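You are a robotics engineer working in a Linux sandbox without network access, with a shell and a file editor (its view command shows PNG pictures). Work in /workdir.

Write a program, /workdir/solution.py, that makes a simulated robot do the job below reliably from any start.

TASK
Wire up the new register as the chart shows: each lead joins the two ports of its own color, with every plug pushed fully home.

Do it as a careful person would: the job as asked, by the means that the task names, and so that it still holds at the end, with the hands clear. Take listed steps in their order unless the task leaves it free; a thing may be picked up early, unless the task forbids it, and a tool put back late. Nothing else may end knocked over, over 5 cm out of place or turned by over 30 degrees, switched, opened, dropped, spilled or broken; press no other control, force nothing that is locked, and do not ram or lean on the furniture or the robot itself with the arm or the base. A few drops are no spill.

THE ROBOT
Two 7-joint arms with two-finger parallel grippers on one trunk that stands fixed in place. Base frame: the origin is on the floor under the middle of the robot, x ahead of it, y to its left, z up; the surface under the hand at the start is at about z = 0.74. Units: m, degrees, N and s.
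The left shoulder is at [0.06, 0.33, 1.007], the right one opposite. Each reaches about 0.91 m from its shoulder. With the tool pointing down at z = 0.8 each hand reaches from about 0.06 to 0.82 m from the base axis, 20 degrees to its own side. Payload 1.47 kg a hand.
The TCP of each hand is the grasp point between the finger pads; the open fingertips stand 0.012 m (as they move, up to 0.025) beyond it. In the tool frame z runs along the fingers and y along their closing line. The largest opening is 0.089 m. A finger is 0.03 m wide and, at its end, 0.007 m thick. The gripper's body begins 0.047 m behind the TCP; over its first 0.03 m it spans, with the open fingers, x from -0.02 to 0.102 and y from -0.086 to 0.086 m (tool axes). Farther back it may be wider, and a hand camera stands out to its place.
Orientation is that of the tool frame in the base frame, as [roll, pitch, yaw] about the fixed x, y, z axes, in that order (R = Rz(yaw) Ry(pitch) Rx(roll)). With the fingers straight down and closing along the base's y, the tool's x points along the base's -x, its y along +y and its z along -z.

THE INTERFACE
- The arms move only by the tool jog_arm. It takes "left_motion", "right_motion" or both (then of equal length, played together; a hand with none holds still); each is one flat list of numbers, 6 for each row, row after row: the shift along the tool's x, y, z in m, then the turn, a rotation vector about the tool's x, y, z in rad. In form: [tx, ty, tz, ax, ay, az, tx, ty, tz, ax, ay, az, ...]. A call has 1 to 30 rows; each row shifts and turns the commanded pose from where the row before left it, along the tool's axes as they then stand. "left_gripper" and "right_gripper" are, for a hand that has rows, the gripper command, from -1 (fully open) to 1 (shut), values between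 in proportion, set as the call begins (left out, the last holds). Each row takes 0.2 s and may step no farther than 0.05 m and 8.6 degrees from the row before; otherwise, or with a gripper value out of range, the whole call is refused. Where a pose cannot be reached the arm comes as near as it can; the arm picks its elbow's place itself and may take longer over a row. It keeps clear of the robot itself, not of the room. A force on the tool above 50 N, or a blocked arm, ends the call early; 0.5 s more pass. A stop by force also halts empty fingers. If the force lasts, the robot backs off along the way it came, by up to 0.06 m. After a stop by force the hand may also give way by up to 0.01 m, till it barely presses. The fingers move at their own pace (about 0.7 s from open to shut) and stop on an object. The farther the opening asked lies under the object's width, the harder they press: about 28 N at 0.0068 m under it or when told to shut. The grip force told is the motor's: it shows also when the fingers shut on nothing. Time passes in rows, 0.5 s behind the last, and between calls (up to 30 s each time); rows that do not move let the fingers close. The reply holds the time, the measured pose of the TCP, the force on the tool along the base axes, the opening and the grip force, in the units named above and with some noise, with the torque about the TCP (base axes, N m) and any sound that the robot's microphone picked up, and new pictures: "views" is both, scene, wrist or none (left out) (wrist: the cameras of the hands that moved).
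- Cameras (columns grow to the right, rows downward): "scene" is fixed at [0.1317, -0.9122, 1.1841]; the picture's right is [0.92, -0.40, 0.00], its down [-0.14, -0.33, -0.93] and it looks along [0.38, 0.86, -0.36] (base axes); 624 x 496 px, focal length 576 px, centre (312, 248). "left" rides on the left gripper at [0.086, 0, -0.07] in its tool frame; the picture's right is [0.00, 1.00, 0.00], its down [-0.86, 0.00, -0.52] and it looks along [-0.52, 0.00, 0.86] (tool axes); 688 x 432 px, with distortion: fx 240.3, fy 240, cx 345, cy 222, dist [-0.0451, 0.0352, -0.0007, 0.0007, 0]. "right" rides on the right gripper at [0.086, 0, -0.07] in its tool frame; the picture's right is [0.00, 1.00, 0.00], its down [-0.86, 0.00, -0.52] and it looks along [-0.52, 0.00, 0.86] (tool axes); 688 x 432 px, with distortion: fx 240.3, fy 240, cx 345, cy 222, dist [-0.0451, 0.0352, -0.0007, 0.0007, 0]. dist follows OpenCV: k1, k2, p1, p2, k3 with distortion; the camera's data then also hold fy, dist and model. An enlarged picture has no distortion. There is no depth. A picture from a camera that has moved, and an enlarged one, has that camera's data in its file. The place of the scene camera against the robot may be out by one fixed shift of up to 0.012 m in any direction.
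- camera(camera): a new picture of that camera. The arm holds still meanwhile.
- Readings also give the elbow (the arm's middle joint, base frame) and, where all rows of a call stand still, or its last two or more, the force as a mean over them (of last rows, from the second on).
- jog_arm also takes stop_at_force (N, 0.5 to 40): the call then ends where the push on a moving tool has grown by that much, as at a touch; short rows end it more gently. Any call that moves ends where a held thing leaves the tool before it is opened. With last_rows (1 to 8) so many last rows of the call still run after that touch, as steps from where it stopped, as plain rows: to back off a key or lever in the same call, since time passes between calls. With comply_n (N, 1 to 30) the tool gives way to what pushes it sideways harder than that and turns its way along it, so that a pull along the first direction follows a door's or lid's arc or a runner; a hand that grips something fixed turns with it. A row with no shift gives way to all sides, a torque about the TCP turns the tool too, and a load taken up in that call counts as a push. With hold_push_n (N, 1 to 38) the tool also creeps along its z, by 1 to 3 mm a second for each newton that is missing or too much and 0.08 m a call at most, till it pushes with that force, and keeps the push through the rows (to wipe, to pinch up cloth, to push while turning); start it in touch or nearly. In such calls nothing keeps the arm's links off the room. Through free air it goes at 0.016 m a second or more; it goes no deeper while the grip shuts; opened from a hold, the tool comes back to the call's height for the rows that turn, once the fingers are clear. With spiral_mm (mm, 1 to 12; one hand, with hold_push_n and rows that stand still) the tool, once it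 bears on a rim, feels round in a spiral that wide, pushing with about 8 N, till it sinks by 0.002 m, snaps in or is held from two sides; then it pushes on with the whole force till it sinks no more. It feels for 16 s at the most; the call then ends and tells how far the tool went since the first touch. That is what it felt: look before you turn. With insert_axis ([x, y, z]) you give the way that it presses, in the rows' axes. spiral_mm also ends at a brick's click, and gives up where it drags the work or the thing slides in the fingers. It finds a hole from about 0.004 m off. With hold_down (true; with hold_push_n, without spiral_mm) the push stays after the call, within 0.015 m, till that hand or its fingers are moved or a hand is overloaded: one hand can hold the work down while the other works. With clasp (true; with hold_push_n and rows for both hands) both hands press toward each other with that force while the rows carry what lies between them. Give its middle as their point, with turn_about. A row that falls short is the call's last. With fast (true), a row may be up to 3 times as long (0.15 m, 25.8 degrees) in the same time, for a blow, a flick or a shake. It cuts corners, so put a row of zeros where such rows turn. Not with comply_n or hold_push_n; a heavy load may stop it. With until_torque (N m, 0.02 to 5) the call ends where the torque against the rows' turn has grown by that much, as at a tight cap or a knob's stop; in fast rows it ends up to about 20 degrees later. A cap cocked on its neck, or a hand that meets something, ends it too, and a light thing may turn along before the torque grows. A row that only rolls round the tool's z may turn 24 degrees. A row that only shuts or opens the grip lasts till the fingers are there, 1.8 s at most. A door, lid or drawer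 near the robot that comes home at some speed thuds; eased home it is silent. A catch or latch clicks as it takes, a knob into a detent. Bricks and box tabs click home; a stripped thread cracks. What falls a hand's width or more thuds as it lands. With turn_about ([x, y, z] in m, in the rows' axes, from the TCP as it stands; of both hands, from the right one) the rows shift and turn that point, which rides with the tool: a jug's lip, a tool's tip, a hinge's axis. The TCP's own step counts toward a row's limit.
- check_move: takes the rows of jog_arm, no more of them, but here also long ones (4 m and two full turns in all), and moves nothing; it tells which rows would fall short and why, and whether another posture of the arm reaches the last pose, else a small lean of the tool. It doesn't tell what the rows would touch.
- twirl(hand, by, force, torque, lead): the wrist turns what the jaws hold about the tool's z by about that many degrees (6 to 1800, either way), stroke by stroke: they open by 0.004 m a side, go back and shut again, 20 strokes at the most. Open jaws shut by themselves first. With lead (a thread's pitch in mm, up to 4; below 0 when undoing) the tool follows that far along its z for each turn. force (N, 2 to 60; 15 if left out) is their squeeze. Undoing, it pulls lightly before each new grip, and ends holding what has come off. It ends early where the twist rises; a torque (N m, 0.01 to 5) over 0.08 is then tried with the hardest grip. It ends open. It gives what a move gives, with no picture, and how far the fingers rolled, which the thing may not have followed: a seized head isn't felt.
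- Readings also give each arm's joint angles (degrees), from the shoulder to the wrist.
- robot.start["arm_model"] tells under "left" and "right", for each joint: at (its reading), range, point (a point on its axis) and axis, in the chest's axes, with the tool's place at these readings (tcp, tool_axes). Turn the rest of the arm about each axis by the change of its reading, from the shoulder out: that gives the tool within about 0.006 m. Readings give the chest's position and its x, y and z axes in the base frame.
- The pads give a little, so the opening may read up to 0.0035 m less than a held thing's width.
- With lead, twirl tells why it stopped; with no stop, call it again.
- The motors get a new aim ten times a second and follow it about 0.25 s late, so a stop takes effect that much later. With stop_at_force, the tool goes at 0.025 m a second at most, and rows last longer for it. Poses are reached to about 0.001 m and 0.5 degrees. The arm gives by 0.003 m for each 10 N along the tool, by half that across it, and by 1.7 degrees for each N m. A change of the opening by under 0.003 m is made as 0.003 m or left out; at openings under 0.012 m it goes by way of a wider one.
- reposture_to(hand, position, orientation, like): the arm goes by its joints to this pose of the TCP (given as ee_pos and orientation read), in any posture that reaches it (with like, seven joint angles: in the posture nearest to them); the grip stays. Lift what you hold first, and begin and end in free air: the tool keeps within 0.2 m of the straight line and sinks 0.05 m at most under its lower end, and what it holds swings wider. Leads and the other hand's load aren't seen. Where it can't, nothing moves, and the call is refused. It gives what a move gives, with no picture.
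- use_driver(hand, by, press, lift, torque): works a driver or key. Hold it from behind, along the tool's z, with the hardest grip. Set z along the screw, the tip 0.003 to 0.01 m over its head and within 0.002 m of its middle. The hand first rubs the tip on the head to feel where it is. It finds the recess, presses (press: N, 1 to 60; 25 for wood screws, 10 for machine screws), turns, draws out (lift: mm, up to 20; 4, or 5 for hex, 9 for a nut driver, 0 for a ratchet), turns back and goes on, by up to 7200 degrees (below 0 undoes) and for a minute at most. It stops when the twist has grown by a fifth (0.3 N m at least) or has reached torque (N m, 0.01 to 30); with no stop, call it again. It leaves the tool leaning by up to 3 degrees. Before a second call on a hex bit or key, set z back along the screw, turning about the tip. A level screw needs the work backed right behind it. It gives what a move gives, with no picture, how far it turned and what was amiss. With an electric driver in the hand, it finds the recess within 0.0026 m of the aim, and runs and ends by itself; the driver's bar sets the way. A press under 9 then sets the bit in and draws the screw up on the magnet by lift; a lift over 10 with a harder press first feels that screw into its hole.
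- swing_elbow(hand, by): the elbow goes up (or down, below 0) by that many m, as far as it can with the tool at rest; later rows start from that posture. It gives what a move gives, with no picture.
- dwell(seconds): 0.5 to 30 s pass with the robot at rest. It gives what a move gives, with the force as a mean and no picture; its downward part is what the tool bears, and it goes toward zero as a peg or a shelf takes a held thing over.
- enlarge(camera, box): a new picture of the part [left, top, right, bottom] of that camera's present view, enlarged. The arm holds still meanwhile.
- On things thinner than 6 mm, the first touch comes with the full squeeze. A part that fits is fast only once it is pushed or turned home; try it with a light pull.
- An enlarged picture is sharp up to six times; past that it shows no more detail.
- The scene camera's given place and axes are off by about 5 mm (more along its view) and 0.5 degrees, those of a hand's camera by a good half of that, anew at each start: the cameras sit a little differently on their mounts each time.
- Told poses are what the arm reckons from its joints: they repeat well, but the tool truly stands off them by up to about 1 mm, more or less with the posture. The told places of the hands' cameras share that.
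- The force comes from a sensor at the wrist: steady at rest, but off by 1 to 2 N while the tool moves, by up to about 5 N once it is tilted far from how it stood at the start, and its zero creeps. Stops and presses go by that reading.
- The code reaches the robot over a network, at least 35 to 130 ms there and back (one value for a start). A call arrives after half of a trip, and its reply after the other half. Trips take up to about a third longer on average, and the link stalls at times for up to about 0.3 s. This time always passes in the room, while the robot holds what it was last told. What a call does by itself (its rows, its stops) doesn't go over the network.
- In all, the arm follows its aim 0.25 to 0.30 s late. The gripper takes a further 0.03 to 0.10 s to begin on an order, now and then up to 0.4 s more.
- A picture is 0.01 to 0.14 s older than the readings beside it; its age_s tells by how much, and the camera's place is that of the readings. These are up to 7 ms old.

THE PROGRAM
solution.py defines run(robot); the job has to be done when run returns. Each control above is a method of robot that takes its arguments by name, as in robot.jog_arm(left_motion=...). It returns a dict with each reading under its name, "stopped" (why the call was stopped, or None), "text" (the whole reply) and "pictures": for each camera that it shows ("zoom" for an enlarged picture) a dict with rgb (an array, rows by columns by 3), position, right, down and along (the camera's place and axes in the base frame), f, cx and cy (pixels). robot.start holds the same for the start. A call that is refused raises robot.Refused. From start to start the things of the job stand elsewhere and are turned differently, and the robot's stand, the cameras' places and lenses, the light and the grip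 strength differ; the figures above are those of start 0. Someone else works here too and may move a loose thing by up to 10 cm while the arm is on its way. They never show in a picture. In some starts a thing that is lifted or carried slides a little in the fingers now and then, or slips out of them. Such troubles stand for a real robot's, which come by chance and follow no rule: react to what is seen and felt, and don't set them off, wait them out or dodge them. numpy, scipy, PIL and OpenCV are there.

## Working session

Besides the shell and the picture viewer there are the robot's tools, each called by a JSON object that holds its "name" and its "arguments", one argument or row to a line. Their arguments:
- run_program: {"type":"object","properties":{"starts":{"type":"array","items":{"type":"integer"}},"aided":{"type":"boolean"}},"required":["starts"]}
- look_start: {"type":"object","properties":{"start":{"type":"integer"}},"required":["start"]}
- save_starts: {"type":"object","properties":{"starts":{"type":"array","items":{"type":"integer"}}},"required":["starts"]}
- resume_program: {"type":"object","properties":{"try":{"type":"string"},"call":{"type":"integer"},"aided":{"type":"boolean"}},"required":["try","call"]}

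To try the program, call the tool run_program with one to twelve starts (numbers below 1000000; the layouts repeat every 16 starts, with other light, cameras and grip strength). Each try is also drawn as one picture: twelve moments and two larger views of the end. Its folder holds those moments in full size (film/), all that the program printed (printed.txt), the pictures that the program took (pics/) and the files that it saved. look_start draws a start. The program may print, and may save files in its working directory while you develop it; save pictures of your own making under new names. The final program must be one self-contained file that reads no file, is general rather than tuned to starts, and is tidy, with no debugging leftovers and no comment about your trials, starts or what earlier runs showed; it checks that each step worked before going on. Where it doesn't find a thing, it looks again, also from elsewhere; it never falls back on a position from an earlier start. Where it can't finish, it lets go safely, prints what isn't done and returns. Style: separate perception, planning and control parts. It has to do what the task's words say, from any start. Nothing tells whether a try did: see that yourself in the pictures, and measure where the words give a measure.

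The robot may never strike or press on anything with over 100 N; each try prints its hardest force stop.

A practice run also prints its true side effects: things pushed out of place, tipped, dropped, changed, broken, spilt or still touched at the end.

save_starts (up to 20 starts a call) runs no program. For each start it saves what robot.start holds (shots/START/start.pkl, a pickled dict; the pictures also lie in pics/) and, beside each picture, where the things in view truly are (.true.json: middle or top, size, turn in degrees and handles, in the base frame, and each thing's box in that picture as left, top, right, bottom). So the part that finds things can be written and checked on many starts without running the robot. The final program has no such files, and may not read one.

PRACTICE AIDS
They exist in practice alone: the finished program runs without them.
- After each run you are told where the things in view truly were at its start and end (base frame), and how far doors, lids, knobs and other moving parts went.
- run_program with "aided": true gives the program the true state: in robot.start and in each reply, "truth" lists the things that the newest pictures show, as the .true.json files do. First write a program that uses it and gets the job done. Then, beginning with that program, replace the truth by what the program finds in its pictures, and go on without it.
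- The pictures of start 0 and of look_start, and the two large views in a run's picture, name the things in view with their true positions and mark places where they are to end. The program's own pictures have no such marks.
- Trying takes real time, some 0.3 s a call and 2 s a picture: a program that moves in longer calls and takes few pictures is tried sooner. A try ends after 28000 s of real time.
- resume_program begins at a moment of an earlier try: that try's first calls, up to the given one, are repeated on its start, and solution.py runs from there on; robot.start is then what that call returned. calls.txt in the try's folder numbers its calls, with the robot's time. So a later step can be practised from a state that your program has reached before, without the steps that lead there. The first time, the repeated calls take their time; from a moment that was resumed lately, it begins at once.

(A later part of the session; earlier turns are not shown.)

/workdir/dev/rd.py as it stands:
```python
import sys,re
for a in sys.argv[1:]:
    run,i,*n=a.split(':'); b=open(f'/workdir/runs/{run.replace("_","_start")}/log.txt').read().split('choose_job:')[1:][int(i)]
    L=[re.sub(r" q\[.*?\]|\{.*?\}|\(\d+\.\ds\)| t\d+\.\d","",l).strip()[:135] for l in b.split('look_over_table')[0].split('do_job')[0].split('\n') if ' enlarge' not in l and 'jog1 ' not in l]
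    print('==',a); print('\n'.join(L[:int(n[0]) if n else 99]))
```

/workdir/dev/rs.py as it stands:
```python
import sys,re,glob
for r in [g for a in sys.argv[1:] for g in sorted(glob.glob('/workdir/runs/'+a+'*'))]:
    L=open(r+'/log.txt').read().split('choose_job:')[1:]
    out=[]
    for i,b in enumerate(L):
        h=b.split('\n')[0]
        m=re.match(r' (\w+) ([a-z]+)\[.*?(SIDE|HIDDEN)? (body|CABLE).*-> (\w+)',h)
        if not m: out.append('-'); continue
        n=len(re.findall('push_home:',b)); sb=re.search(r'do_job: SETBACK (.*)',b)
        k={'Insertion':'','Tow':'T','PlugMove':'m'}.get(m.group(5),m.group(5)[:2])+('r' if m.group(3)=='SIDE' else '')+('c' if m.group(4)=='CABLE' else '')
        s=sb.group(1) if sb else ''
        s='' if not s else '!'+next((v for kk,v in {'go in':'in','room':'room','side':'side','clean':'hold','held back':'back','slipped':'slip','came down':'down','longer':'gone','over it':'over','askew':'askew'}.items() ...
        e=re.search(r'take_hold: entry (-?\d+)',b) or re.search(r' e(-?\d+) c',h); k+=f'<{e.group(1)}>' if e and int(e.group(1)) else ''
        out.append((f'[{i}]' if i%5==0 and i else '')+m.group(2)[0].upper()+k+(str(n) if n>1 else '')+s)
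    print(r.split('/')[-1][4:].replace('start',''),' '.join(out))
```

{"name": "run_program", "arguments": {
  "starts": [81,84,88,91,92,93,97,100,108,109],
  "aided": true
}}

```text
start 81: the program ran to its end; ended at 257 s after 125 calls; force stops 0; side effects: none; picture: runs/033_start81/film.png
truly, at the start (base frame, m): white lead middle [0.457, 0.227, 0.743]; white plug middle [0.429, 0.061, 0.746], turned 177.0 degrees; white plug middle [0.471, 0.112, 0.746], turned 177.0 degrees; blue lead middle [0.455, -0.395, 0.743]; blue plug middle [0.541, -0.253, 0.745], turned -37.0 degrees; blue plug middle [0.542, -0.316, 0.745], turned -38.0 degrees; red lead middle [0.363, 0.145, 0.743]; red plug middle [0.334, -0.021, 0.745], turned 176.0 degrees; red plug middle [0.377, 0.03, 0.745], turned 176.0 degrees; green lead middle [0.538, -0.255, 0.745]; green plug middle [0.478, -0.102, 0.745], turned 21.0 degrees; green plug middle [0.534, -0.138, 0.745], turned 21.0 degrees; orange lead middle [0.52, 0.154, 0.743]; orange plug middle [0.509, -0.016, 0.747], turned -178.0 degrees; orange plug middle [0.546, 0.039, 0.747], turned -178.0 degrees; yellow lead middle [0.373, -0.365, 0.744]
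truly, at the end (base frame, m): white lead middle [0.459, 0.223, 0.743]; white plug middle [0.448, 0.053, 0.746], turned -178.0 degrees; white plug middle [0.471, 0.112, 0.746], turned 177.0 degrees; blue lead middle [0.467, 0.078, 0.763]; blue plug middle [0.583, 0.235, 0.776], turned -89.0 degrees; blue plug middle [0.583, -0.034, 0.776], turned -90.0 degrees; red lead middle [0.374, 0.144, 0.743]; red plug middle [0.335, -0.021, 0.745], turned 176.0 degrees; red plug middle [0.392, 0.028, 0.745], turned 171.0 degrees; green lead middle [0.351, -0.056, 0.746]; green plug middle [0.49, 0.033, 0.746], turned -68.0 degrees; green plug middle [0.483, -0.089, 0.745], turned -73.0 degrees; orange lead middle [0.523, 0.157, 0.743]; orange plug middle [0.523, -0.011, 0.747], turned -175.0 degrees; orange plug middle [0.546, 0.039, 0.747], turned -178.0 degrees; yellow lead middle [0.301, -0.01, 0.65]
Not done: the red, green, orange, yellow, white lead(s).
clock 256.8 calls 125

start 84: the program ran to its end; ended at 172 s after 100 calls; force stops 0; side effects: none; picture: runs/033_start84/film.png
truly, at the start (base frame, m): white lead middle [0.348, 0.159, 0.753]; white plug middle [0.43, 0.02, 0.746], turned -85.0 degrees; white plug middle [0.429, 0.075, 0.746], turned 102.0 degrees; blue lead middle [0.458, -0.337, 0.743]; blue plug middle [0.496, -0.173, 0.745], turned -18.0 degrees; blue plug middle [0.515, -0.236, 0.745], turned -20.0 degrees; red lead middle [0.269, 0.195, 0.724]; red plug middle [0.346, 0.033, 0.745], turned -155.0 degrees; red plug middle [0.334, 0.138, 0.746], turned -162.0 degrees; green lead middle [0.401, -0.342, 0.743]; green plug middle [0.372, -0.176, 0.745], turned 4.0 degrees; green plug middle [0.415, -0.227,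 0.745], turned 3.0 degrees; orange lead middle [0.48, 0.094, 0.743]; orange plug middle [0.501, -0.076, 0.747], turned -167.0 degrees; orange plug middle [0.527, -0.014, 0.747], turned -167.0 degrees; yellow lead middle [0.282, -0.411, 0.736]
truly, at the end (base frame, m): white lead middle [0.351, 0.162, 0.753]; white plug middle [0.43, 0.02, 0.746], turned -120.0 degrees; white plug middle [0.431, 0.078, 0.746], turned -145.0 degrees; blue lead middle [0.462, 0.065, 0.754]; blue plug middle [0.583, 0.235, 0.776], turned -90.0 degrees; blue plug middle [0.533, -0.147, 0.745], turned -138.0 degrees; red lead middle [0.269, 0.195, 0.724]; red plug middle [0.346, 0.033, 0.745], turned -155.0 degrees; red plug middle [0.334, 0.138, 0.746], turned -162.0 degrees; green lead middle [0.5, -0.195, 0.746]; green plug middle [0.338, -0.16, 0.745], turned 45.0 degrees; green plug middle [0.446, -0.059, 0.745], turned 53.0 degrees; orange lead middle [0.481, 0.093, 0.743]; orange plug middle [0.509, -0.075, 0.747], turned -164.0 degrees; orange plug middle [0.527, -0.014, 0.747], turned -167.0 degrees; yellow lead middle [0.282, -0.411, 0.736]
blue lead: a finger came down on something; looking again.
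blue lead: a finger came down on something; looking again.
blue lead: a finger came down on something; looking again.
blue lead: a finger came down on something; looking again.
Not done: the red, green, blue, orange, yellow, white lead(s).
clock 171.5 calls 100

start 88: the program ran to its end; ended at 304 s after 158 calls; force stops 0; side effects: none; picture: runs/033_start88/film.png
truly, at the start (base frame, m): white lead middle [0.457, 0.093, 0.743]; white plug middle [0.389, -0.061, 0.746], turned 162.0 degrees; white plug middle [0.442, -0.022, 0.746], turned 162.0 degrees; blue lead middle [0.504, -0.37, 0.743]; blue plug middle [0.486, -0.203, 0.745], turned 0.0 degrees; blue plug middle [0.525, -0.257, 0.745], turned 0.0 degrees; red lead middle [0.345, 0.127, 0.743]; red plug middle [0.343, -0.042, 0.745], turned -175.0 degrees; red plug middle [0.377, 0.015, 0.745], turned -175.0 degrees; green lead middle [0.478, -0.247, 0.743]; green plug middle [0.488, -0.081, 0.745], turned -4.0 degrees; green plug middle [0.524, -0.138, 0.745], turned -4.0 degrees; orange lead middle [0.54, 0.17, 0.743]; orange plug middle [0.502, 0.003, 0.747], turned 173.0 degrees; orange plug middle [0.547, 0.052, 0.747], turned 173.0 degrees; yellow lead middle [0.326, -0.334, 0.743]
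truly, at the end (base frame, m): white lead middle [0.473, 0.081, 0.743]; white plug middle [0.403, -0.068, 0.746], turned 135.0 degrees; white plug middle [0.458, -0.028, 0.746], turned 168.0 degrees; blue lead middle [0.461, 0.09, 0.757]; blue plug middle [0.583, 0.235, 0.776], turned -90.0 degrees; blue plug middle [0.583, -0.034, 0.776], turned -91.0 degrees; red lead middle [0.37, 0.123, 0.743]; red plug middle [0.343, -0.042, 0.745], turned -175.0 degrees; red plug middle [0.438, 0.01, 0.745], turned -168.0 degrees; green lead middle [0.544, -0.212, 0.767]; green plug middle [0.583, -0.305, 0.776], turned -90.0 degrees; green plug middle [0.555, -0.006, 0.759], turned 12.0 degrees; orange lead middle [0.54, 0.17, 0.743]; orange plug middle [0.502, 0.003, 0.747], turned 173.0 degrees; orange plug middle [0.547, 0.052, 0.747], turned 173.0 degrees; yellow lead middle [0.407, -0.401, 0.749]
Not done: the red, green, orange, yellow, white lead(s).
clock 303.7 calls 158

start 91: the program ran to its end; ended at 290 s after 161 calls; force stops 0; side effects: none; picture: runs/033_start91/film.png
truly, at the start (base frame, m): white lead middle [0.375, 0.254, 0.743]; white plug middle [0.372, 0.085, 0.746], turned -175.0 degrees; white plug middle [0.406, 0.142, 0.746], turned -175.0 degrees; blue lead middle [0.479, -0.366, 0.743]; blue plug middle [0.458, -0.201, 0.745], turned 1.0 degrees; blue plug middle [0.498, -0.251, 0.745], turned 1.0 degrees; red lead middle [0.312, 0.075, 0.743]; red plug middle [0.283, -0.091, 0.745], turned 176.0 degrees; red plug middle [0.326, -0.04, 0.745], turned 176.0 degrees; green lead middle [0.455, -0.233, 0.743]; green plug middle [0.436, -0.065, 0.745], turned 1.0 degrees; green plug middle [0.476, -0.119, 0.745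], turned 1.0 degrees; orange lead middle [0.468, 0.204, 0.743]; orange plug middle [0.456, 0.033, 0.747], turned -178.0 degrees; orange plug middle [0.493, 0.088, 0.747], turned -178.0 degrees; yellow lead middle [0.313, -0.335, 0.743]
truly, at the end (base frame, m): white lead middle [0.375, 0.254, 0.743]; white plug middle [0.372, 0.085, 0.746], turned -175.0 degrees; white plug middle [0.406, 0.142, 0.746], turned -175.0 degrees; blue lead middle [0.412, 0.136, 0.758]; blue plug middle [0.533, 0.285, 0.776], turned -90.0 degrees; blue plug middle [0.533, 0.016, 0.776], turned -90.0 degrees; red lead middle [0.314, 0.075, 0.743]; red plug middle [0.283, -0.091, 0.745], turned 176.0 degrees; red plug middle [0.326, -0.04, 0.745], turned 176.0 degrees; green lead middle [0.39, -0.237, 0.748]; green plug middle [0.432, -0.054, 0.745], turned -19.0 degrees; green plug middle [0.533, -0.255, 0.776], turned -90.0 degrees; orange lead middle [0.468, 0.204, 0.743]; orange plug middle [0.456, 0.033, 0.747], turned -178.0 degrees; orange plug middle [0.493, 0.088, 0.747], turned -178.0 degrees; yellow lead middle [0.349, -0.385, 0.749]
Not done: the red, green, orange, yellow, white lead(s).
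clock 290.1 calls 161

start 92: the program ran to its end; ended at 295 s after 156 calls; force stops 0; side effects: none; picture: runs/033_start92/film.png
truly, at the start (base frame, m): white lead middle [0.35, 0.121, 0.743]; white plug middle [0.34, -0.048, 0.746], turned -177.0 degrees; white plug middle [0.376, 0.008, 0.746], turned -177.0 degrees; blue lead middle [0.412, -0.325, 0.744]; blue plug middle [0.454, -0.159, 0.745], turned -24.0 degrees; blue plug middle [0.47, -0.231, 0.745], turned -8.0 degrees; red lead middle [0.291, 0.16, 0.743]; red plug middle [0.275, -0.008, 0.745], turned -179.0 degrees; red plug middle [0.314, 0.046, 0.745], turned -179.0 degrees; green lead middle [0.386, -0.34, 0.744]; green plug middle [0.367, -0.172, 0.745], turned -2.0 degrees; green plug middle [0.404, -0.227, 0.746], turned -2.0 degrees; orange lead middle [0.494, 0.134, 0.743]; orange plug middle [0.446, -0.027, 0.747], turned 163.0 degrees; orange plug middle [0.499, 0.014, 0.747], turned 163.0 degrees; yellow lead middle [0.254, -0.307, 0.742]
truly, at the end (base frame, m): white lead middle [0.369, 0.131, 0.743]; white plug middle [0.339, -0.046, 0.746], turned -178.0 degrees; white plug middle [0.417, 0.033, 0.746], turned 167.0 degrees; blue lead middle [0.414, 0.084, 0.761]; blue plug middle [0.533, 0.234, 0.776], turned -89.0 degrees; blue plug middle [0.533, -0.034, 0.776], turned -90.0 degrees; red lead middle [0.36, 0.157, 0.751]; red plug middle [0.275, -0.004, 0.745], turned -177.0 degrees; red plug middle [0.533, 0.118, 0.775], turned -90.0 degrees; green lead middle [0.326, -0.002, 0.746]; green plug middle [0.407, 0.12, 0.748], turned -73.0 degrees; green plug middle [0.351, 0.113, 0.746], turned -13.0 degrees; orange lead middle [0.496,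 0.138, 0.743]; orange plug middle [0.453, -0.019, 0.747], turned 165.0 degrees; orange plug middle [0.499, 0.014, 0.747], turned 163.0 degrees; yellow lead middle [0.369, -0.402, 0.748]
blue lead: a finger came down on something; looking again.
Not done: the red, green, orange, yellow, white lead(s).
clock 294.7 calls 156

start 93: the program ran to its end; ended at 163 s after 94 calls; force stops 0; side effects: none; picture: runs/033_start93/film.png
truly, at the start (base frame, m): white lead middle [0.395, 0.21, 0.743]; white plug middle [0.351, 0.047, 0.746], turned 171.0 degrees; white plug middle [0.398, 0.094, 0.746], turned 171.0 degrees; blue lead middle [0.41, -0.247, 0.744]; blue plug middle [0.477, -0.094, 0.746], turned -31.0 degrees; blue plug middle [0.489, -0.159, 0.746], turned -30.0 degrees; red lead middle [0.327, 0.306, 0.743]; red plug middle [0.31, 0.139, 0.745], turned 180.0 degrees; red plug middle [0.349, 0.193, 0.745], turned 180.0 degrees; green lead middle [0.426, -0.174, 0.743]; green plug middle [0.351, -0.024, 0.745], turned 21.0 degrees; green plug middle [0.407, -0.059, 0.745], turned 22.0 degrees; orange lead middle [0.437, 0.188, 0.743]; orange plug middle [0.429, 0.02, 0.747], turned -156.0 degrees; orange plug middle [0.443, 0.085, 0.747], turned -156.0 degrees; yellow lead middle [0.262, -0.241, 0.743]
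truly, at the end (base frame, m): white lead middle [0.394, 0.211, 0.743]; white plug middle [0.351, 0.047, 0.746], turned 171.0 degrees; white plug middle [0.398, 0.096, 0.746], turned 174.0 degrees; blue lead middle [0.396, 0.185, 0.756]; blue plug middle [0.533, 0.335, 0.776], turned -90.0 degrees; blue plug middle [0.453, -0.023, 0.749], turned -154.0 degrees; red lead middle [0.329, 0.306, 0.743]; red plug middle [0.31, 0.139, 0.745], turned 180.0 degrees; red plug middle [0.354, 0.192, 0.745], turned 177.0 degrees; green lead middle [0.359, 0.0, 0.744]; green plug middle [0.286, 0.191, 0.747], turned 50.0 degrees; green plug middle [0.428, -0.01, 0.745], turned 15.0 degrees; orange lead middle [0.438, 0.192, 0.743]; orange plug middle [0.432, 0.024, 0.747], turned -155.0 degrees; orange plug middle [0.443, 0.086, 0.747], turned -158.0 degrees; yellow lead middle [0.262, -0.241, 0.743]
blue lead: a finger came down on something; looking again.
blue lead: there is no room for the fingers; looking again.
blue lead: a finger came down on something; looking again.
blue lead: a finger came down on something; looking again.
Not done: the red, green, blue, orange, yellow, white lead(s).
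clock 163.4 calls 94

start 97: the program ran to its end; ended at 289 s after 143 calls; force stops 0; side effects: none; picture: runs/033_start97/film.png
truly, at the start (base frame, m): white lead middle [0.457, 0.227, 0.743]; white plug middle [0.429, 0.061, 0.746], turned 177.0 degrees; white plug middle [0.471, 0.112, 0.746], turned 177.0 degrees; blue lead middle [0.455, -0.395, 0.743]; blue plug middle [0.541, -0.253, 0.745], turned -37.0 degrees; blue plug middle [0.542, -0.316, 0.745], turned -38.0 degrees; red lead middle [0.363, 0.145, 0.743]; red plug middle [0.334, -0.021, 0.745], turned 176.0 degrees; red plug middle [0.377, 0.03, 0.745], turned 176.0 degrees; green lead middle [0.538, -0.255, 0.745]; green plug middle [0.478, -0.102, 0.745], turned 21.0 degrees; green plug middle [0.534, -0.138, 0.745], turned 21.0 degrees; orange lead middle [0.52, 0.154, 0.743]; orange plug middle [0.509, -0.016, 0.747], turned -178.0 degrees; orange plug middle [0.546, 0.039, 0.747], turned -178.0 degrees; yellow lead middle [0.373, -0.365, 0.744]
truly, at the end (base frame, m): white lead middle [0.457, 0.227, 0.743]; white plug middle [0.429, 0.061, 0.746], turned 177.0 degrees; white plug middle [0.471, 0.112, 0.746], turned 177.0 degrees; blue lead middle [0.464, 0.089, 0.763]; blue plug middle [0.583, -0.034, 0.775], turned 90.0 degrees; blue plug middle [0.583, 0.235, 0.776], turned -90.0 degrees; red lead middle [0.364, 0.15, 0.743]; red plug middle [0.337, -0.011, 0.745], turned 178.0 degrees; red plug middle [0.377, 0.03, 0.745], turned 176.0 degrees; green lead middle [0.429, -0.19, 0.753]; green plug middle [0.488, 0.016, 0.745], turned -51.0 degrees; green plug middle [0.583, -0.305, 0.776], turned -90.0 degrees; orange lead middle [0.521, 0.154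, 0.743]; orange plug middle [0.509, -0.016, 0.748], turned 180.0 degrees; orange plug middle [0.546, 0.039, 0.747], turned -178.0 degrees; yellow lead middle [0.301, -0.052, 0.644]
Not done: the red, green, orange, yellow, white lead(s).
clock 289.0 calls 143

start 100: the program ran to its end; ended at 160 s after 90 calls; force stops 0; side effects: none; picture: runs/033_start100/film.png
truly, at the start (base frame, m): white lead middle [0.348, 0.159, 0.753]; white plug middle [0.43, 0.02, 0.746], turned -85.0 degrees; white plug middle [0.429, 0.075, 0.746], turned 102.0 degrees; blue lead middle [0.458, -0.337, 0.743]; blue plug middle [0.496, -0.173, 0.745], turned -18.0 degrees; blue plug middle [0.515, -0.236, 0.745], turned -20.0 degrees; red lead middle [0.269, 0.195, 0.724]; red plug middle [0.346, 0.033, 0.745], turned -155.0 degrees; red plug middle [0.334, 0.138, 0.746], turned -162.0 degrees; green lead middle [0.401, -0.342, 0.743]; green plug middle [0.372, -0.176, 0.745], turned 4.0 degrees; green plug middle [0.415, -0.227, 0.745], turned 3.0 degrees; orange lead middle [0.48, 0.094, 0.743]; orange plug middle [0.501, -0.076, 0.747], turned -167.0 degrees; orange plug middle [0.527, -0.014, 0.747], turned -167.0 degrees; yellow lead middle [0.282, -0.411, 0.736]
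truly, at the end (base frame, m): white lead middle [0.349, 0.16, 0.753]; white plug middle [0.432, 0.02, 0.746], turned -168.0 degrees; white plug middle [0.428, 0.076, 0.746], turned 114.0 degrees; blue lead middle [0.471, 0.079, 0.756]; blue plug middle [0.478, -0.06, 0.745], turned -150.0 degrees; blue plug middle [0.583, 0.235, 0.776], turned -89.0 degrees; red lead middle [0.266, 0.205, 0.72]; red plug middle [0.334, 0.044, 0.746], turned -151.0 degrees; red plug middle [0.334, 0.137, 0.747], turned -159.0 degrees; green lead middle [0.477, -0.087, 0.746]; green plug middle [0.318, -0.16, 0.745], turned 94.0 degrees; green plug middle [0.373, 0.019, 0.748], turned 54.0 degrees; orange lead middle [0.481, 0.094, 0.743]; orange plug middle [0.505, -0.075, 0.747], turned -169.0 degrees; orange plug middle [0.527, -0.014, 0.747], turned -167.0 degrees; yellow lead middle [0.282, -0.411, 0.736]
blue lead: a finger came down on something; looking again.
blue lead: there is no room for the fingers; looking again.
blue lead: a finger came down on something; looking again.
Not done: the red, green, blue, orange, yellow, white lead(s).
clock 160.1 calls 90

start 108: the program ran to its end; ended at 228 s after 121 calls; force stops 0; side effects: none; picture: runs/033_start108/film.png
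truly, at the start (base frame, m): white lead middle [0.35, 0.121, 0.743]; white plug middle [0.34, -0.048, 0.746], turned -177.0 degrees; white plug middle [0.376, 0.008, 0.746], turned -177.0 degrees; blue lead middle [0.412, -0.325, 0.744]; blue plug middle [0.454, -0.159, 0.745], turned -24.0 degrees; blue plug middle [0.47, -0.231, 0.745], turned -8.0 degrees; red lead middle [0.291, 0.16, 0.743]; red plug middle [0.275, -0.008, 0.745], turned -179.0 degrees; red plug middle [0.314, 0.046, 0.745], turned -179.0 degrees; green lead middle [0.386, -0.34, 0.744]; green plug middle [0.367, -0.172, 0.745], turned -2.0 degrees; green plug middle [0.404, -0.227, 0.746], turned -2.0 degrees; orange lead middle [0.494, 0.134, 0.743]; orange plug middle [0.446, -0.027, 0.747], turned 163.0 degrees; orange plug middle [0.499, 0.014, 0.747], turned 163.0 degrees; yellow lead middle [0.254, -0.307, 0.742]
truly, at the end (base frame, m): white lead middle [0.35, 0.124, 0.743]; white plug middle [0.34, -0.048, 0.746], turned -177.0 degrees; white plug middle [0.39, 0.017, 0.746], turned -171.0 degrees; blue lead middle [0.415, 0.085, 0.759]; blue plug middle [0.533, -0.034, 0.776], turned 90.0 degrees; blue plug middle [0.533, 0.235, 0.776], turned -90.0 degrees; red lead middle [0.291, 0.16, 0.743]; red plug middle [0.275, -0.008, 0.745], turned -179.0 degrees; red plug middle [0.314, 0.046, 0.745], turned -179.0 degrees; green lead middle [0.372, -0.166, 0.743]; green plug middle [0.36, -0.008, 0.745], turned -1.0 degrees; green plug middle [0.358, -0.047, 0.752], turned 11.0 degrees; orange lead middle [0.494, 0.134, 0.743]; orange plug middle [0.446, -0.027, 0.747], turned 163.0 degrees; orange plug middle [0.499, 0.014, 0.747], turned 163.0 degrees; yellow lead middle [0.254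, -0.307, 0.742]
blue lead: a finger came down on something; looking again.
Not done: the red, green, orange, yellow, white lead(s).
clock 228.5 calls 121

start 109: the program ran to its end; ended at 215 s after 101 calls; force stops 0; side effects: none; picture: runs/033_start109/film.png
truly, at the start (base frame, m): white lead middle [0.395, 0.21, 0.743]; white plug middle [0.351, 0.047, 0.746], turned 171.0 degrees; white plug middle [0.398, 0.094, 0.746], turned 171.0 degrees; blue lead middle [0.41, -0.247, 0.744]; blue plug middle [0.477, -0.094, 0.746], turned -31.0 degrees; blue plug middle [0.489, -0.159, 0.746], turned -30.0 degrees; red lead middle [0.327, 0.306, 0.743]; red plug middle [0.31, 0.138, 0.745], turned 180.0 degrees; red plug middle [0.349, 0.192, 0.745], turned 180.0 degrees; green lead middle [0.426, -0.174, 0.743]; green plug middle [0.351, -0.024, 0.745], turned 21.0 degrees; green plug middle [0.407, -0.059, 0.745], turned 22.0 degrees; orange lead middle [0.437, 0.188, 0.743]; orange plug middle [0.429, 0.02, 0.747], turned -156.0 degrees; orange plug middle [0.443, 0.085, 0.747], turned -156.0 degrees; yellow lead middle [0.262, -0.241, 0.743]
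truly, at the end (base frame, m): white lead middle [0.395, 0.214, 0.743]; white plug middle [0.343, 0.054, 0.746], turned 164.0 degrees; white plug middle [0.406, 0.095, 0.746], turned 177.0 degrees; blue lead middle [0.33, 0.229, 0.762]; blue plug middle [0.289, 0.055, 0.751], turned 53.0 degrees; blue plug middle [0.533, 0.335, 0.776], turned -90.0 degrees; red lead middle [0.327, 0.306, 0.743]; red plug middle [0.31, 0.138, 0.745], turned 180.0 degrees; red plug middle [0.349, 0.192, 0.745], turned 180.0 degrees; green lead middle [0.324, -0.016, 0.745]; green plug middle [0.223, 0.13, 0.708], turned 33.0 degrees; green plug middle [0.307, 0.03, 0.745], turned 85.0 degrees; orange lead middle [0.437, 0.188, 0.743]; orange plug middle [0.429, 0.02, 0.747], turned -156.0 degrees; orange plug middle [0.443, 0.085, 0.747], turned -156.0 degrees; yellow lead middle [0.262, -0.241, 0.743]
blue lead: the plug lies on its side; looking again.
blue lead: a finger came down on something; looking again.
blue lead: a finger came down on something; looking again.
Not done: the red, green, blue, orange, yellow, white lead(s).
clock 214.8 calls 101
```

```bash
cd /workdir; python dev/rs.py 033; python dev/hv.py 5 '033!came down'; python dev/rd.py 033_84:1 033_84:2 033_93:1 033_108:1 032_77:10 032_69:8 | cut -c1-170
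```

```text
100 Bm BT Bmc!down Bmc!room B!down
108 Bm BT!down Bmc BT B
109 BT B<70>!side Bmc B!down B!down
81 Bmc BT<20> B Gmc Gmc
84 BT Bmc!down Bmc!down Bmc!down Bmc!down
88 Bmc BT B<20> Y G
91 Bmc BT B<-20> Y G
92 BT B!down B Y R<-30>
93 BT B!down Bmc!room Bmc!down B!down
97 Bmc BT<40> B<-20> G Ymc
033_start100 2  left blue[477.0, -60.0]h-66 CABLE[442.0, -10.0] t0 rev e0 c1.43 -> PlugMove [461.0, -90.0]h-66 turns -43 0 cost 0.01 (1
033_start100 4  right blue[478.0, -61.0]h-61 body[475.0, -56.0] t5 e0 c3.26 -> Insertion [585.0, -33.0]h-0 turns 119 61 cost 0.12 (1.3s
033_start108 1  left blue[430.0, -176.0]h89 body[430.0, -181.0] t5 e0 c1.52 -> Tow [534.0, 233.0]h-0 turns -90 -90 cost 0.42 (1.3s)
033_start109 3  left blue[291.0, 51.0]h-34 body[286.0, 54.0] t5 e0 c2.15 -> Insertion [534.0, 64.0]h-0 turns -214 34 cost 0.21 (1.0s)
033_start109 4  right blue[291.0, 55.0]h-35 body[286.0, 58.0] t5 e0 c2.42 -> Insertion [534.0, 64.0]h-0 turns 145 35 cost 0.15 (1.5s)
033_start84 1  left blue[527.0, -150.0]h-60 CABLE[487.0, -88.0] t0 rev e0 c2.22 -> PlugMove [386.0, -60.0]h-60 turns -55 0 cost 0.02 (
033_start84 2  left blue[528.0, -152.0]h-62 CABLE[458.0, -38.0] t0 rev e0 c2.49 -> PlugMove [386.0, -62.0]h-62 turns -56 0 cost 0.02 (
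033_start84 3  left blue[528.0, -150.0]h-61 CABLE[478.0, -73.0] t0 rev e0 c2.80 -> PlugMove [386.0, -61.0]h-61 turns -57 0 cost 0.02 (
033_start84 4  left blue[528.0, -150.0]h-61 CABLE[488.0, -88.0] t0 rev e0 c2.96 -> PlugMove [386.0, -60.0]h-61 turns -54 0 cost 0.02 (
033_start92 1  right blue[441.0, -75.0]h-51 body[438.0, -71.0] t5 e0 c0.53 -> Insertion [534.0, -35.0]h-0 turns 129 51 cost 0.13 (0.9s
033_start93 1  right blue[452.0, -28.0]h-63 body[450.0, -23.0] t5 e0 c2.73 -> Insertion [533.0, 66.0]h-0 turns 117 63 cost 0.12 (1.2s)
033_start93 3  left blue[452.0, -27.0]h-64 CABLE[398.0, 66.0] t0 rev e0 c2.53 -> PlugMove [309.0, 63.0]h-64 turns -56 0 cost 0.02 (1.2
033_start93 4  right blue[454.0, -19.0]h-67 body[453.0, -15.0] t5 e0 c3.52 -> Insertion [533.0, 66.0]h-0 turns 113 67 cost 0.11 (1.0s)
== 033_84:1
left blue[527.0, -150.0]h-60 CABLE[487.0, -88.0] t0 rev e0 c2.22 -> PlugMove [386.0, -60.0]h-60 turns -55 0 cost 0.02
#43 jog13 L [486.5, -87.8, 827.4] [179.9, 0.0, -54.8] F[0.0, -0.1, 0.0] w17.7 R [319.9, -501.0, 1007.8] [179.9, -0.1, 0.2] F[-0.1, -0.2
look_at_grip: blue[527.0, -150.0]h-60 obs 3.26 moved [-0.3, -2.2, 0.0] [0.0, 0.0, 0.0]
#45 jog2 L [485.1, -89.4, 805.1] [179.9, 0.0, -54.8] F[0.2, -0.1, 0.1] w17.7
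take_hold: SETBACK a finger came down on something
#50 jog2 L [485.3, -89.4, 778.4] [-180.0, -0.1, -55.2] F[0.1, -0.3, -0.1] w27.5

== 033_84:2
left blue[528.0, -152.0]h-62 CABLE[458.0, -38.0] t0 rev e0 c2.49 -> PlugMove [386.0, -62.0]h-62 turns -56 0 cost 0.02
#59 jog12 L [458.2, -38.7, 828.2] [-179.8, 0.1, -56.2] F[0.2, 0.0, 0.0] w16.8 R [319.5, -500.6, 1007.3] [179.9, -0.1, -0.4] F[0.1, -0.3
look_at_grip: blue[528.0, -152.0]h-62 obs 1.30 moved [-0.3, -2.2, 0.0] [0.0, 0.0, 0.0]
#61 jog2 L [456.2, -38.6, 804.4] [-179.8, 0.1, -56.1] F[0.0, -0.2, 0.2] w16.8
take_hold: SETBACK a finger came down on something
#66 jog2 L [455.9, -39.4, 776.1] [-179.9, -0.1, -56.3] F[0.0, -0.3, -0.1] w26.9

== 033_93:1
right blue[452.0, -28.0]h-63 body[450.0, -23.0] t5 e0 c2.73 -> Insertion [533.0, 66.0]h-0 turns 117 63 cost 0.12
#46 jog18 L [319.5, 500.0, 1007.1] [179.9, 0.4, -0.1] F[-0.3, -0.3, 0.1] w88.7 R [449.9, -22.1, 831.3] [-179.7, 5.1, 116.8] F[0.5, -0.3
look_at_grip: blue[453.0, -26.0]h-64 obs 2.07 moved [-0.8, 1.9, 0.0] [0.0, 0.0, -0.7]
#48 jog2 R [449.9, -20.2, 806.0] [179.9, 4.8, 116.2] F[0.4, 0.0, -0.1] w22.7
take_hold: SETBACK a finger came down on something
#54 jog2 R [451.0, -20.6, 777.4] [180.0, 5.0, 116.3] F[0.5, -0.2, -0.1] w32.8

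== 033_108:1
left blue[430.0, -176.0]h89 body[430.0, -181.0] t5 e0 c1.52 -> Tow [534.0, 233.0]h-0 turns -90 -90 cost 0.42
#28 jog17 L [432.0, -182.8, 833.7] [-179.8, 4.9, -90.6] F[0.0, 0.0, 0.3] w28.0 R [320.2, -499.8, 1007.9] [179.9, -0.2, 0.2] F[-0.2, -0.
look_at_grip: blue[427.0, -177.0]h90 obs 1.43 moved [-0.3, 2.4, 0.0] [0.0, 0.0, 0.4]
#30 jog2 L [426.8, -182.9, 804.8] [179.7, 5.1, -90.2] F[-0.1, 0.2, -0.1] w22.7
take_hold: SETBACK a finger came down on something
#34 jog2 L [427.8, -184.6, 773.7] [-180.0, 5.1, -90.0] F[-0.4, 0.3, 2.8] w32.8

== 032_77:10
left orange[500.0, -36.0]h64 CABLE[459.0, -96.0] t0 e0 c0.59 -> PlugMove [435.0, -36.0]h64 turns -147 -0 cost 0.04
#242 jog23 L [458.1, -96.1, 826.9] [179.8, 0.3, -146.9] F[0.1, -0.2, -0.2] w19.2 R [319.2, -499.1, 1007.7] [179.8, 0.1, 0.0] F[-0.2, -0
look_at_grip: orange[500.0, -36.0]h64 obs 0.09 moved [0.3, -1.4, 0.0] [0.0, 0.0, 0.0]
#244 jog2 L [459.5, -95.9, 805.3] [-179.8, -0.1, -146.9] F[0.1, 0.0, -0.1] w19.2
take_hold: SETBACK a finger came down on something
#247 jog2 L [460.7, -97.1, 776.1] [-179.8, 0.0, -146.9] F[0.1, 0.0, 0.2] w29.2

== 032_69:8
left orange[487.0, -18.0]h63 CABLE[465.0, -63.0] t0 rev e0 c0.51 -> PlugMove [460.0, -108.0]h19 turns 65 -44 cost 0.02
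#257 jog12 L [462.2, -65.8, 830.2] [179.9, 0.0, 64.8] F[-0.3, -0.3, 0.2] w17.2 R [319.7, -500.0, 1007.0] [-180.0, 0.0, -0.1] F[-0.2, -0
look_at_grip: orange[487.0, -18.0]h63 obs 0.31 moved [-0.3, 5.4, 0.0] [0.0, 0.0, 0.0]
#259 jog2 L [461.6, -59.1, 803.1] [-179.6, 0.0, 65.4] F[0.1, -0.1, 0.2] w17.2
take_hold: SETBACK a finger came down on something
#264 jog2 L [461.1, -62.0, 778.1] [179.9, 0.3, 65.4] F[-0.1, 0.5, 0.5] w27.3
```

View /tmp/a.png

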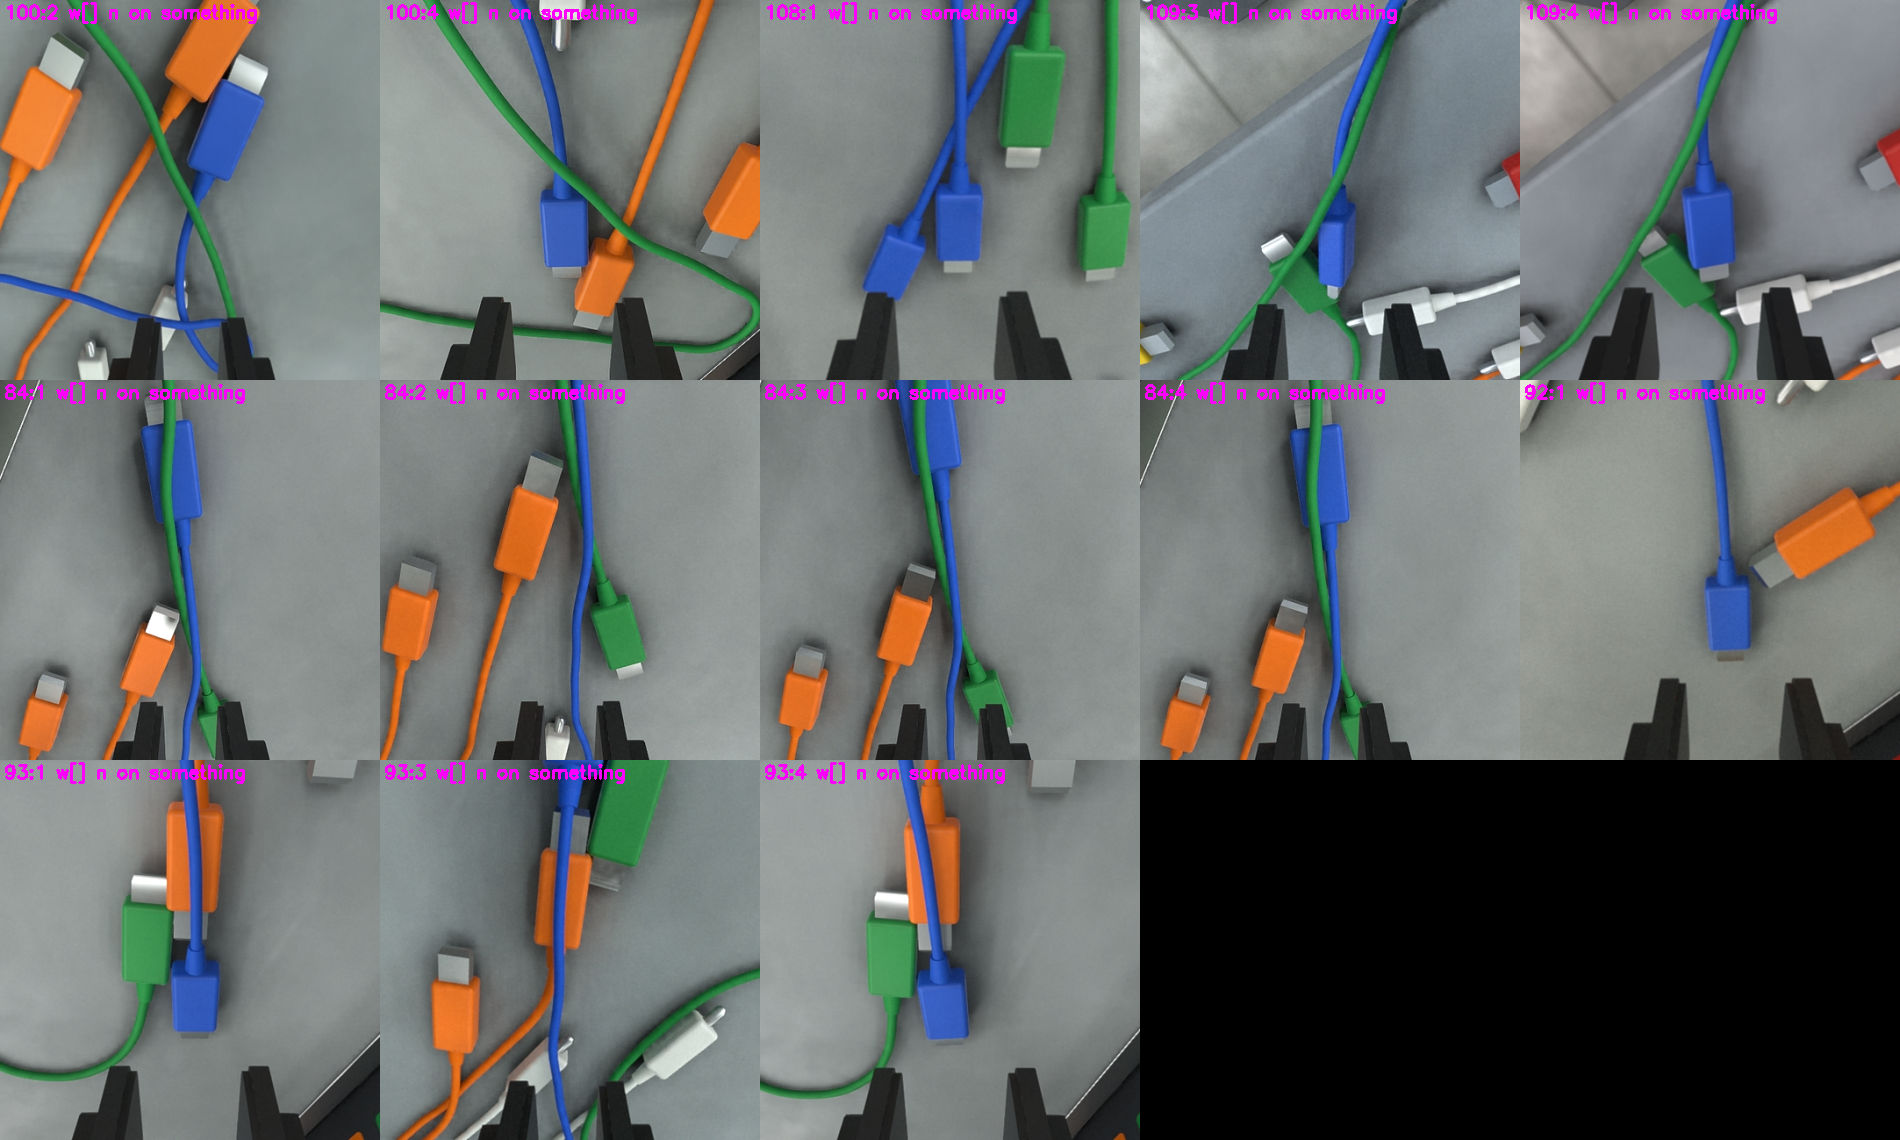

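```bash
cd /workdir; grep -E "#24[4-8] " runs/032_start77/log.txt | cut -c1-330; grep -E "#(259|26[0-4]) " runs/032_start69/log.txt | cut -c1-330;  grep -E "#(6[1-6]) " runs/033_start84/log.txt | cut -c1-330; grep -h -i "above 50\|blocked\|overload" runs/032_start77/log.txt | cut -c1-400; grep -B3 -A2 -h -E "F\[[^]]*[0-9]{2}\.[0-9][^]]*\].*(force)" runs/032_start77/log.txt | cut -c1-300 | tail -22
```

```text
   #244 t454.6 jog2 L [459.5, -95.9, 805.3] [-179.8, -0.1, -146.9] F[0.1, 0.0, -0.1] w19.2 q[13.0, 40.0, 40.0, 98.0, -31.0, 53.0, -80.0] {'left_gripper': np.float64(0.571)}  
   #245 t456.9 jog1 L [460.5, -96.5, 776.1] [-179.8, 0.0, -146.9] F[-0.8, 0.4, 0.9] w19.2 {'stop_at_force': 4.0}  stopped in row 1 (left hand): the force on the tool changed by as much as was asked; the commanded pose now lies on the row's line, as far along as the tool got
   #246 t458.1 jog1 L [460.9, -97.2, 776.1] [-179.7, 0.0, -146.8] F[0.3, 0.8, 2.0] w19.2 {'stop_at_force': 4.0}  stopped in row 1 (left hand): the force on the tool changed by as much as was asked; the commanded pose now lies on the row's line, as far along as the tool got
   #247 t459.4 jog2 L [460.7, -97.1, 776.1] [-179.8, 0.0, -146.9] F[0.1, 0.0, 0.2] w29.2 q[15.0, 43.0, 38.0, 98.0, -34.0, 50.0, -79.0] {'left_gripper': 0.344}  
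   #248 t461.5 jog1 L [460.5, -97.0, 811.0] [-179.8, 0.0, -146.9] F[-0.1, 0.0, -0.3] w29.2 {'stop_at_force': 12.0}  
   #259 t479.6 jog2 L [461.6, -59.1, 803.1] [-179.6, 0.0, 65.4] F[0.1, -0.1, 0.2] w17.2 q[5.0, 39.0, 45.0, 104.0, -34.0, 52.0, 131.0] {'left_gripper': np.float64(0.602)}  
   #260 t481.7 jog1 L [462.1, -61.6, 778.0] [180.0, 0.5, 65.4] F[-0.1, 0.0, 0.5] w17.2 {'stop_at_force': 4.0}  stopped in row 1 (left hand): the force on the tool changed by as much as was asked; the commanded pose now lies on the row's line, as far along as the tool got
   #261 t482.7 jog1 L [462.1, -61.4, 778.0] [179.9, 0.3, 65.4] F[0.0, 0.4, 0.7] w17.2 {'stop_at_force': 4.0}  stopped in row 1 (left hand): the force on the tool changed by as much as was asked; the commanded pose now lies on the row's line, as far along as the tool got
   #262 t483.7 jog1 L [461.3, -61.1, 777.8] [179.9, 0.3, 65.4] F[0.5, 0.4, 0.6] w17.2 {'stop_at_force': 4.0}  stopped in row 1 (left hand): the force on the tool changed by as much as was asked; the commanded pose now lies on the row's line, as far along as the tool got
   #263 t484.7 jog1 L [461.3, -60.9, 777.9] [179.9, 0.3, 65.4] F[0.0, 0.1, 0.7] w17.2 {'stop_at_force': 4.0}  stopped in row 1 (left hand): the force on the tool changed by as much as was asked; the commanded pose now lies on the row's line, as far along as the tool got
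   #264 t486.7 jog2 L [461.1, -62.0, 778.1] [179.9, 0.3, 65.4] F[-0.1, 0.5, 0.5] w27.3 q[8.0, 41.0, 42.0, 105.0, -35.0, 48.0, 132.0] {'left_gripper': 0.389}  
   #61 t115.8 jog2 L [456.2, -38.6, 804.4] [-179.8, 0.1, -56.1] F[0.0, -0.2, 0.2] w16.8 q[-4.0, 40.0, 54.0, 109.0, -41.0, 53.0, 14.0] {'left_gripper': np.float64(0.612)}  
   #62 t118.0 jog1 L [455.8, -39.4, 776.1] [-179.9, 0.1, -56.1] F[0.1, -0.4, 1.3] w16.8 {'stop_at_force': 4.0}  stopped in row 1 (left hand): the force on the tool changed by as much as was asked; the commanded pose now lies on the row's line, as far along as the tool got
   #63 t119.0 jog1 L [455.7, -39.5, 776.1] [-179.9, 0.0, -56.3] F[-0.2, -0.1, 0.7] w16.8 {'stop_at_force': 4.0}  stopped in row 1 (left hand): the force on the tool changed by as much as was asked; the commanded pose now lies on the row's line, as far along as the tool got
   #64 t120.1 jog1 L [456.1, -39.3, 776.1] [-179.8, 0.0, -56.2] F[-0.1, -0.3, -0.1] w16.8 {'stop_at_force': 4.0}  stopped in row 1 (left hand): the force on the tool changed by as much as was asked; the commanded pose now lies on the row's line, as far along as the tool got
   #65 t121.1 jog1 L [455.9, -39.4, 776.1] [-179.9, -0.1, -56.3] F[-0.1, -0.3, 0.5] w16.8 {'stop_at_force': 4.0}  stopped in row 1 (left hand): the force on the tool changed by as much as was asked; the commanded pose now lies on the row's line, as far along as the tool got
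   #66 t122.4 jog2 L [455.9, -39.4, 776.1] [-179.9, -0.1, -56.3] F[0.0, -0.3, -0.1] w26.9 q[-2.0, 42.0, 50.0, 109.0, -43.0, 50.0, 15.0] {'left_gripper': 0.398}  
```

```bash
cd /workdir; grep -h "stopped" runs/032_start*/log.txt | sed 's/.*stopped/stopped/; s/[0-9.]\+/N/g' | cut -c1-150 | sort | uniq -c; grep -n -B3 -A2 "stopped.* N" runs/032_start77/log.txt | grep -v "as was asked" | cut -c1-420 | head -20
```

```text
     48 stopped in row N (left hand): the force on the tool changed by as much as was asked; the commanded pose now lies on the row's line, as far along as th
      1 stopped in row N (left hand): the force on the tool passed its limit at N N (the readings are from after the stop); the commanded pose is now the meas
      1 stopped in row N (left hand): the held thing left the tool; the commanded pose is now the measured one
     39 stopped in row N (right hand): the force on the tool changed by as much as was asked; the commanded pose now lies on the row's line, as far along as t
      1 stopped in row N (right hand): the held thing left the tool; the commanded pose is now the measured one
250-look_at_grip: blue[496.0, -161.0]h57 obs 1.84 moved [-0.4, 0.5, 0.0] [0.0, 0.0, 0.1] (0.4s)
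251-   #186 t331.7 jog2 L [488.7, -164.5, 809.1] [-166.7, 5.0, -121.7] F[0.1, 0.1, -0.4] w22.8 q[14.0, 53.0, 52.0, 88.0, -61.0, 56.0, -37.0] {'left_gripper': 0.483}  
252-   #187 t333.8 jog1 L [488.6, -163.6, 774.3] [-167.3, 4.8, -122.3] F[0.4, 0.1, -0.3] w22.8 {'stop_at_force': 4.0}  
253:   #188 t335.1 jog2 L [488.9, -163.7, 775.3] [-167.2, 4.8, -122.3] F[0.5, 0.3, 1.3] w0.0 q[15.0, 56.0, 49.0, 88.0, -62.0, 54.0, -37.0] {'left_gripper': 1.0}  stopped in row 2 (left hand): the force on the tool passed its limit at 50 N (the readings are from after the stop); the commanded pose is now the measured one
254-take_hold: SETBACK the fingers did not get a clean hold
255-   #189 t336.4 jog2 L [488.1, -163.7, 774.9] [-167.3, 4.8, -122.3] F[0.3, 0.1, -0.4] w28.0 q[15.0, 56.0, 49.0, 88.0, -62.0, 54.0, -37.0] {'left_gripper': 0.371}  
```

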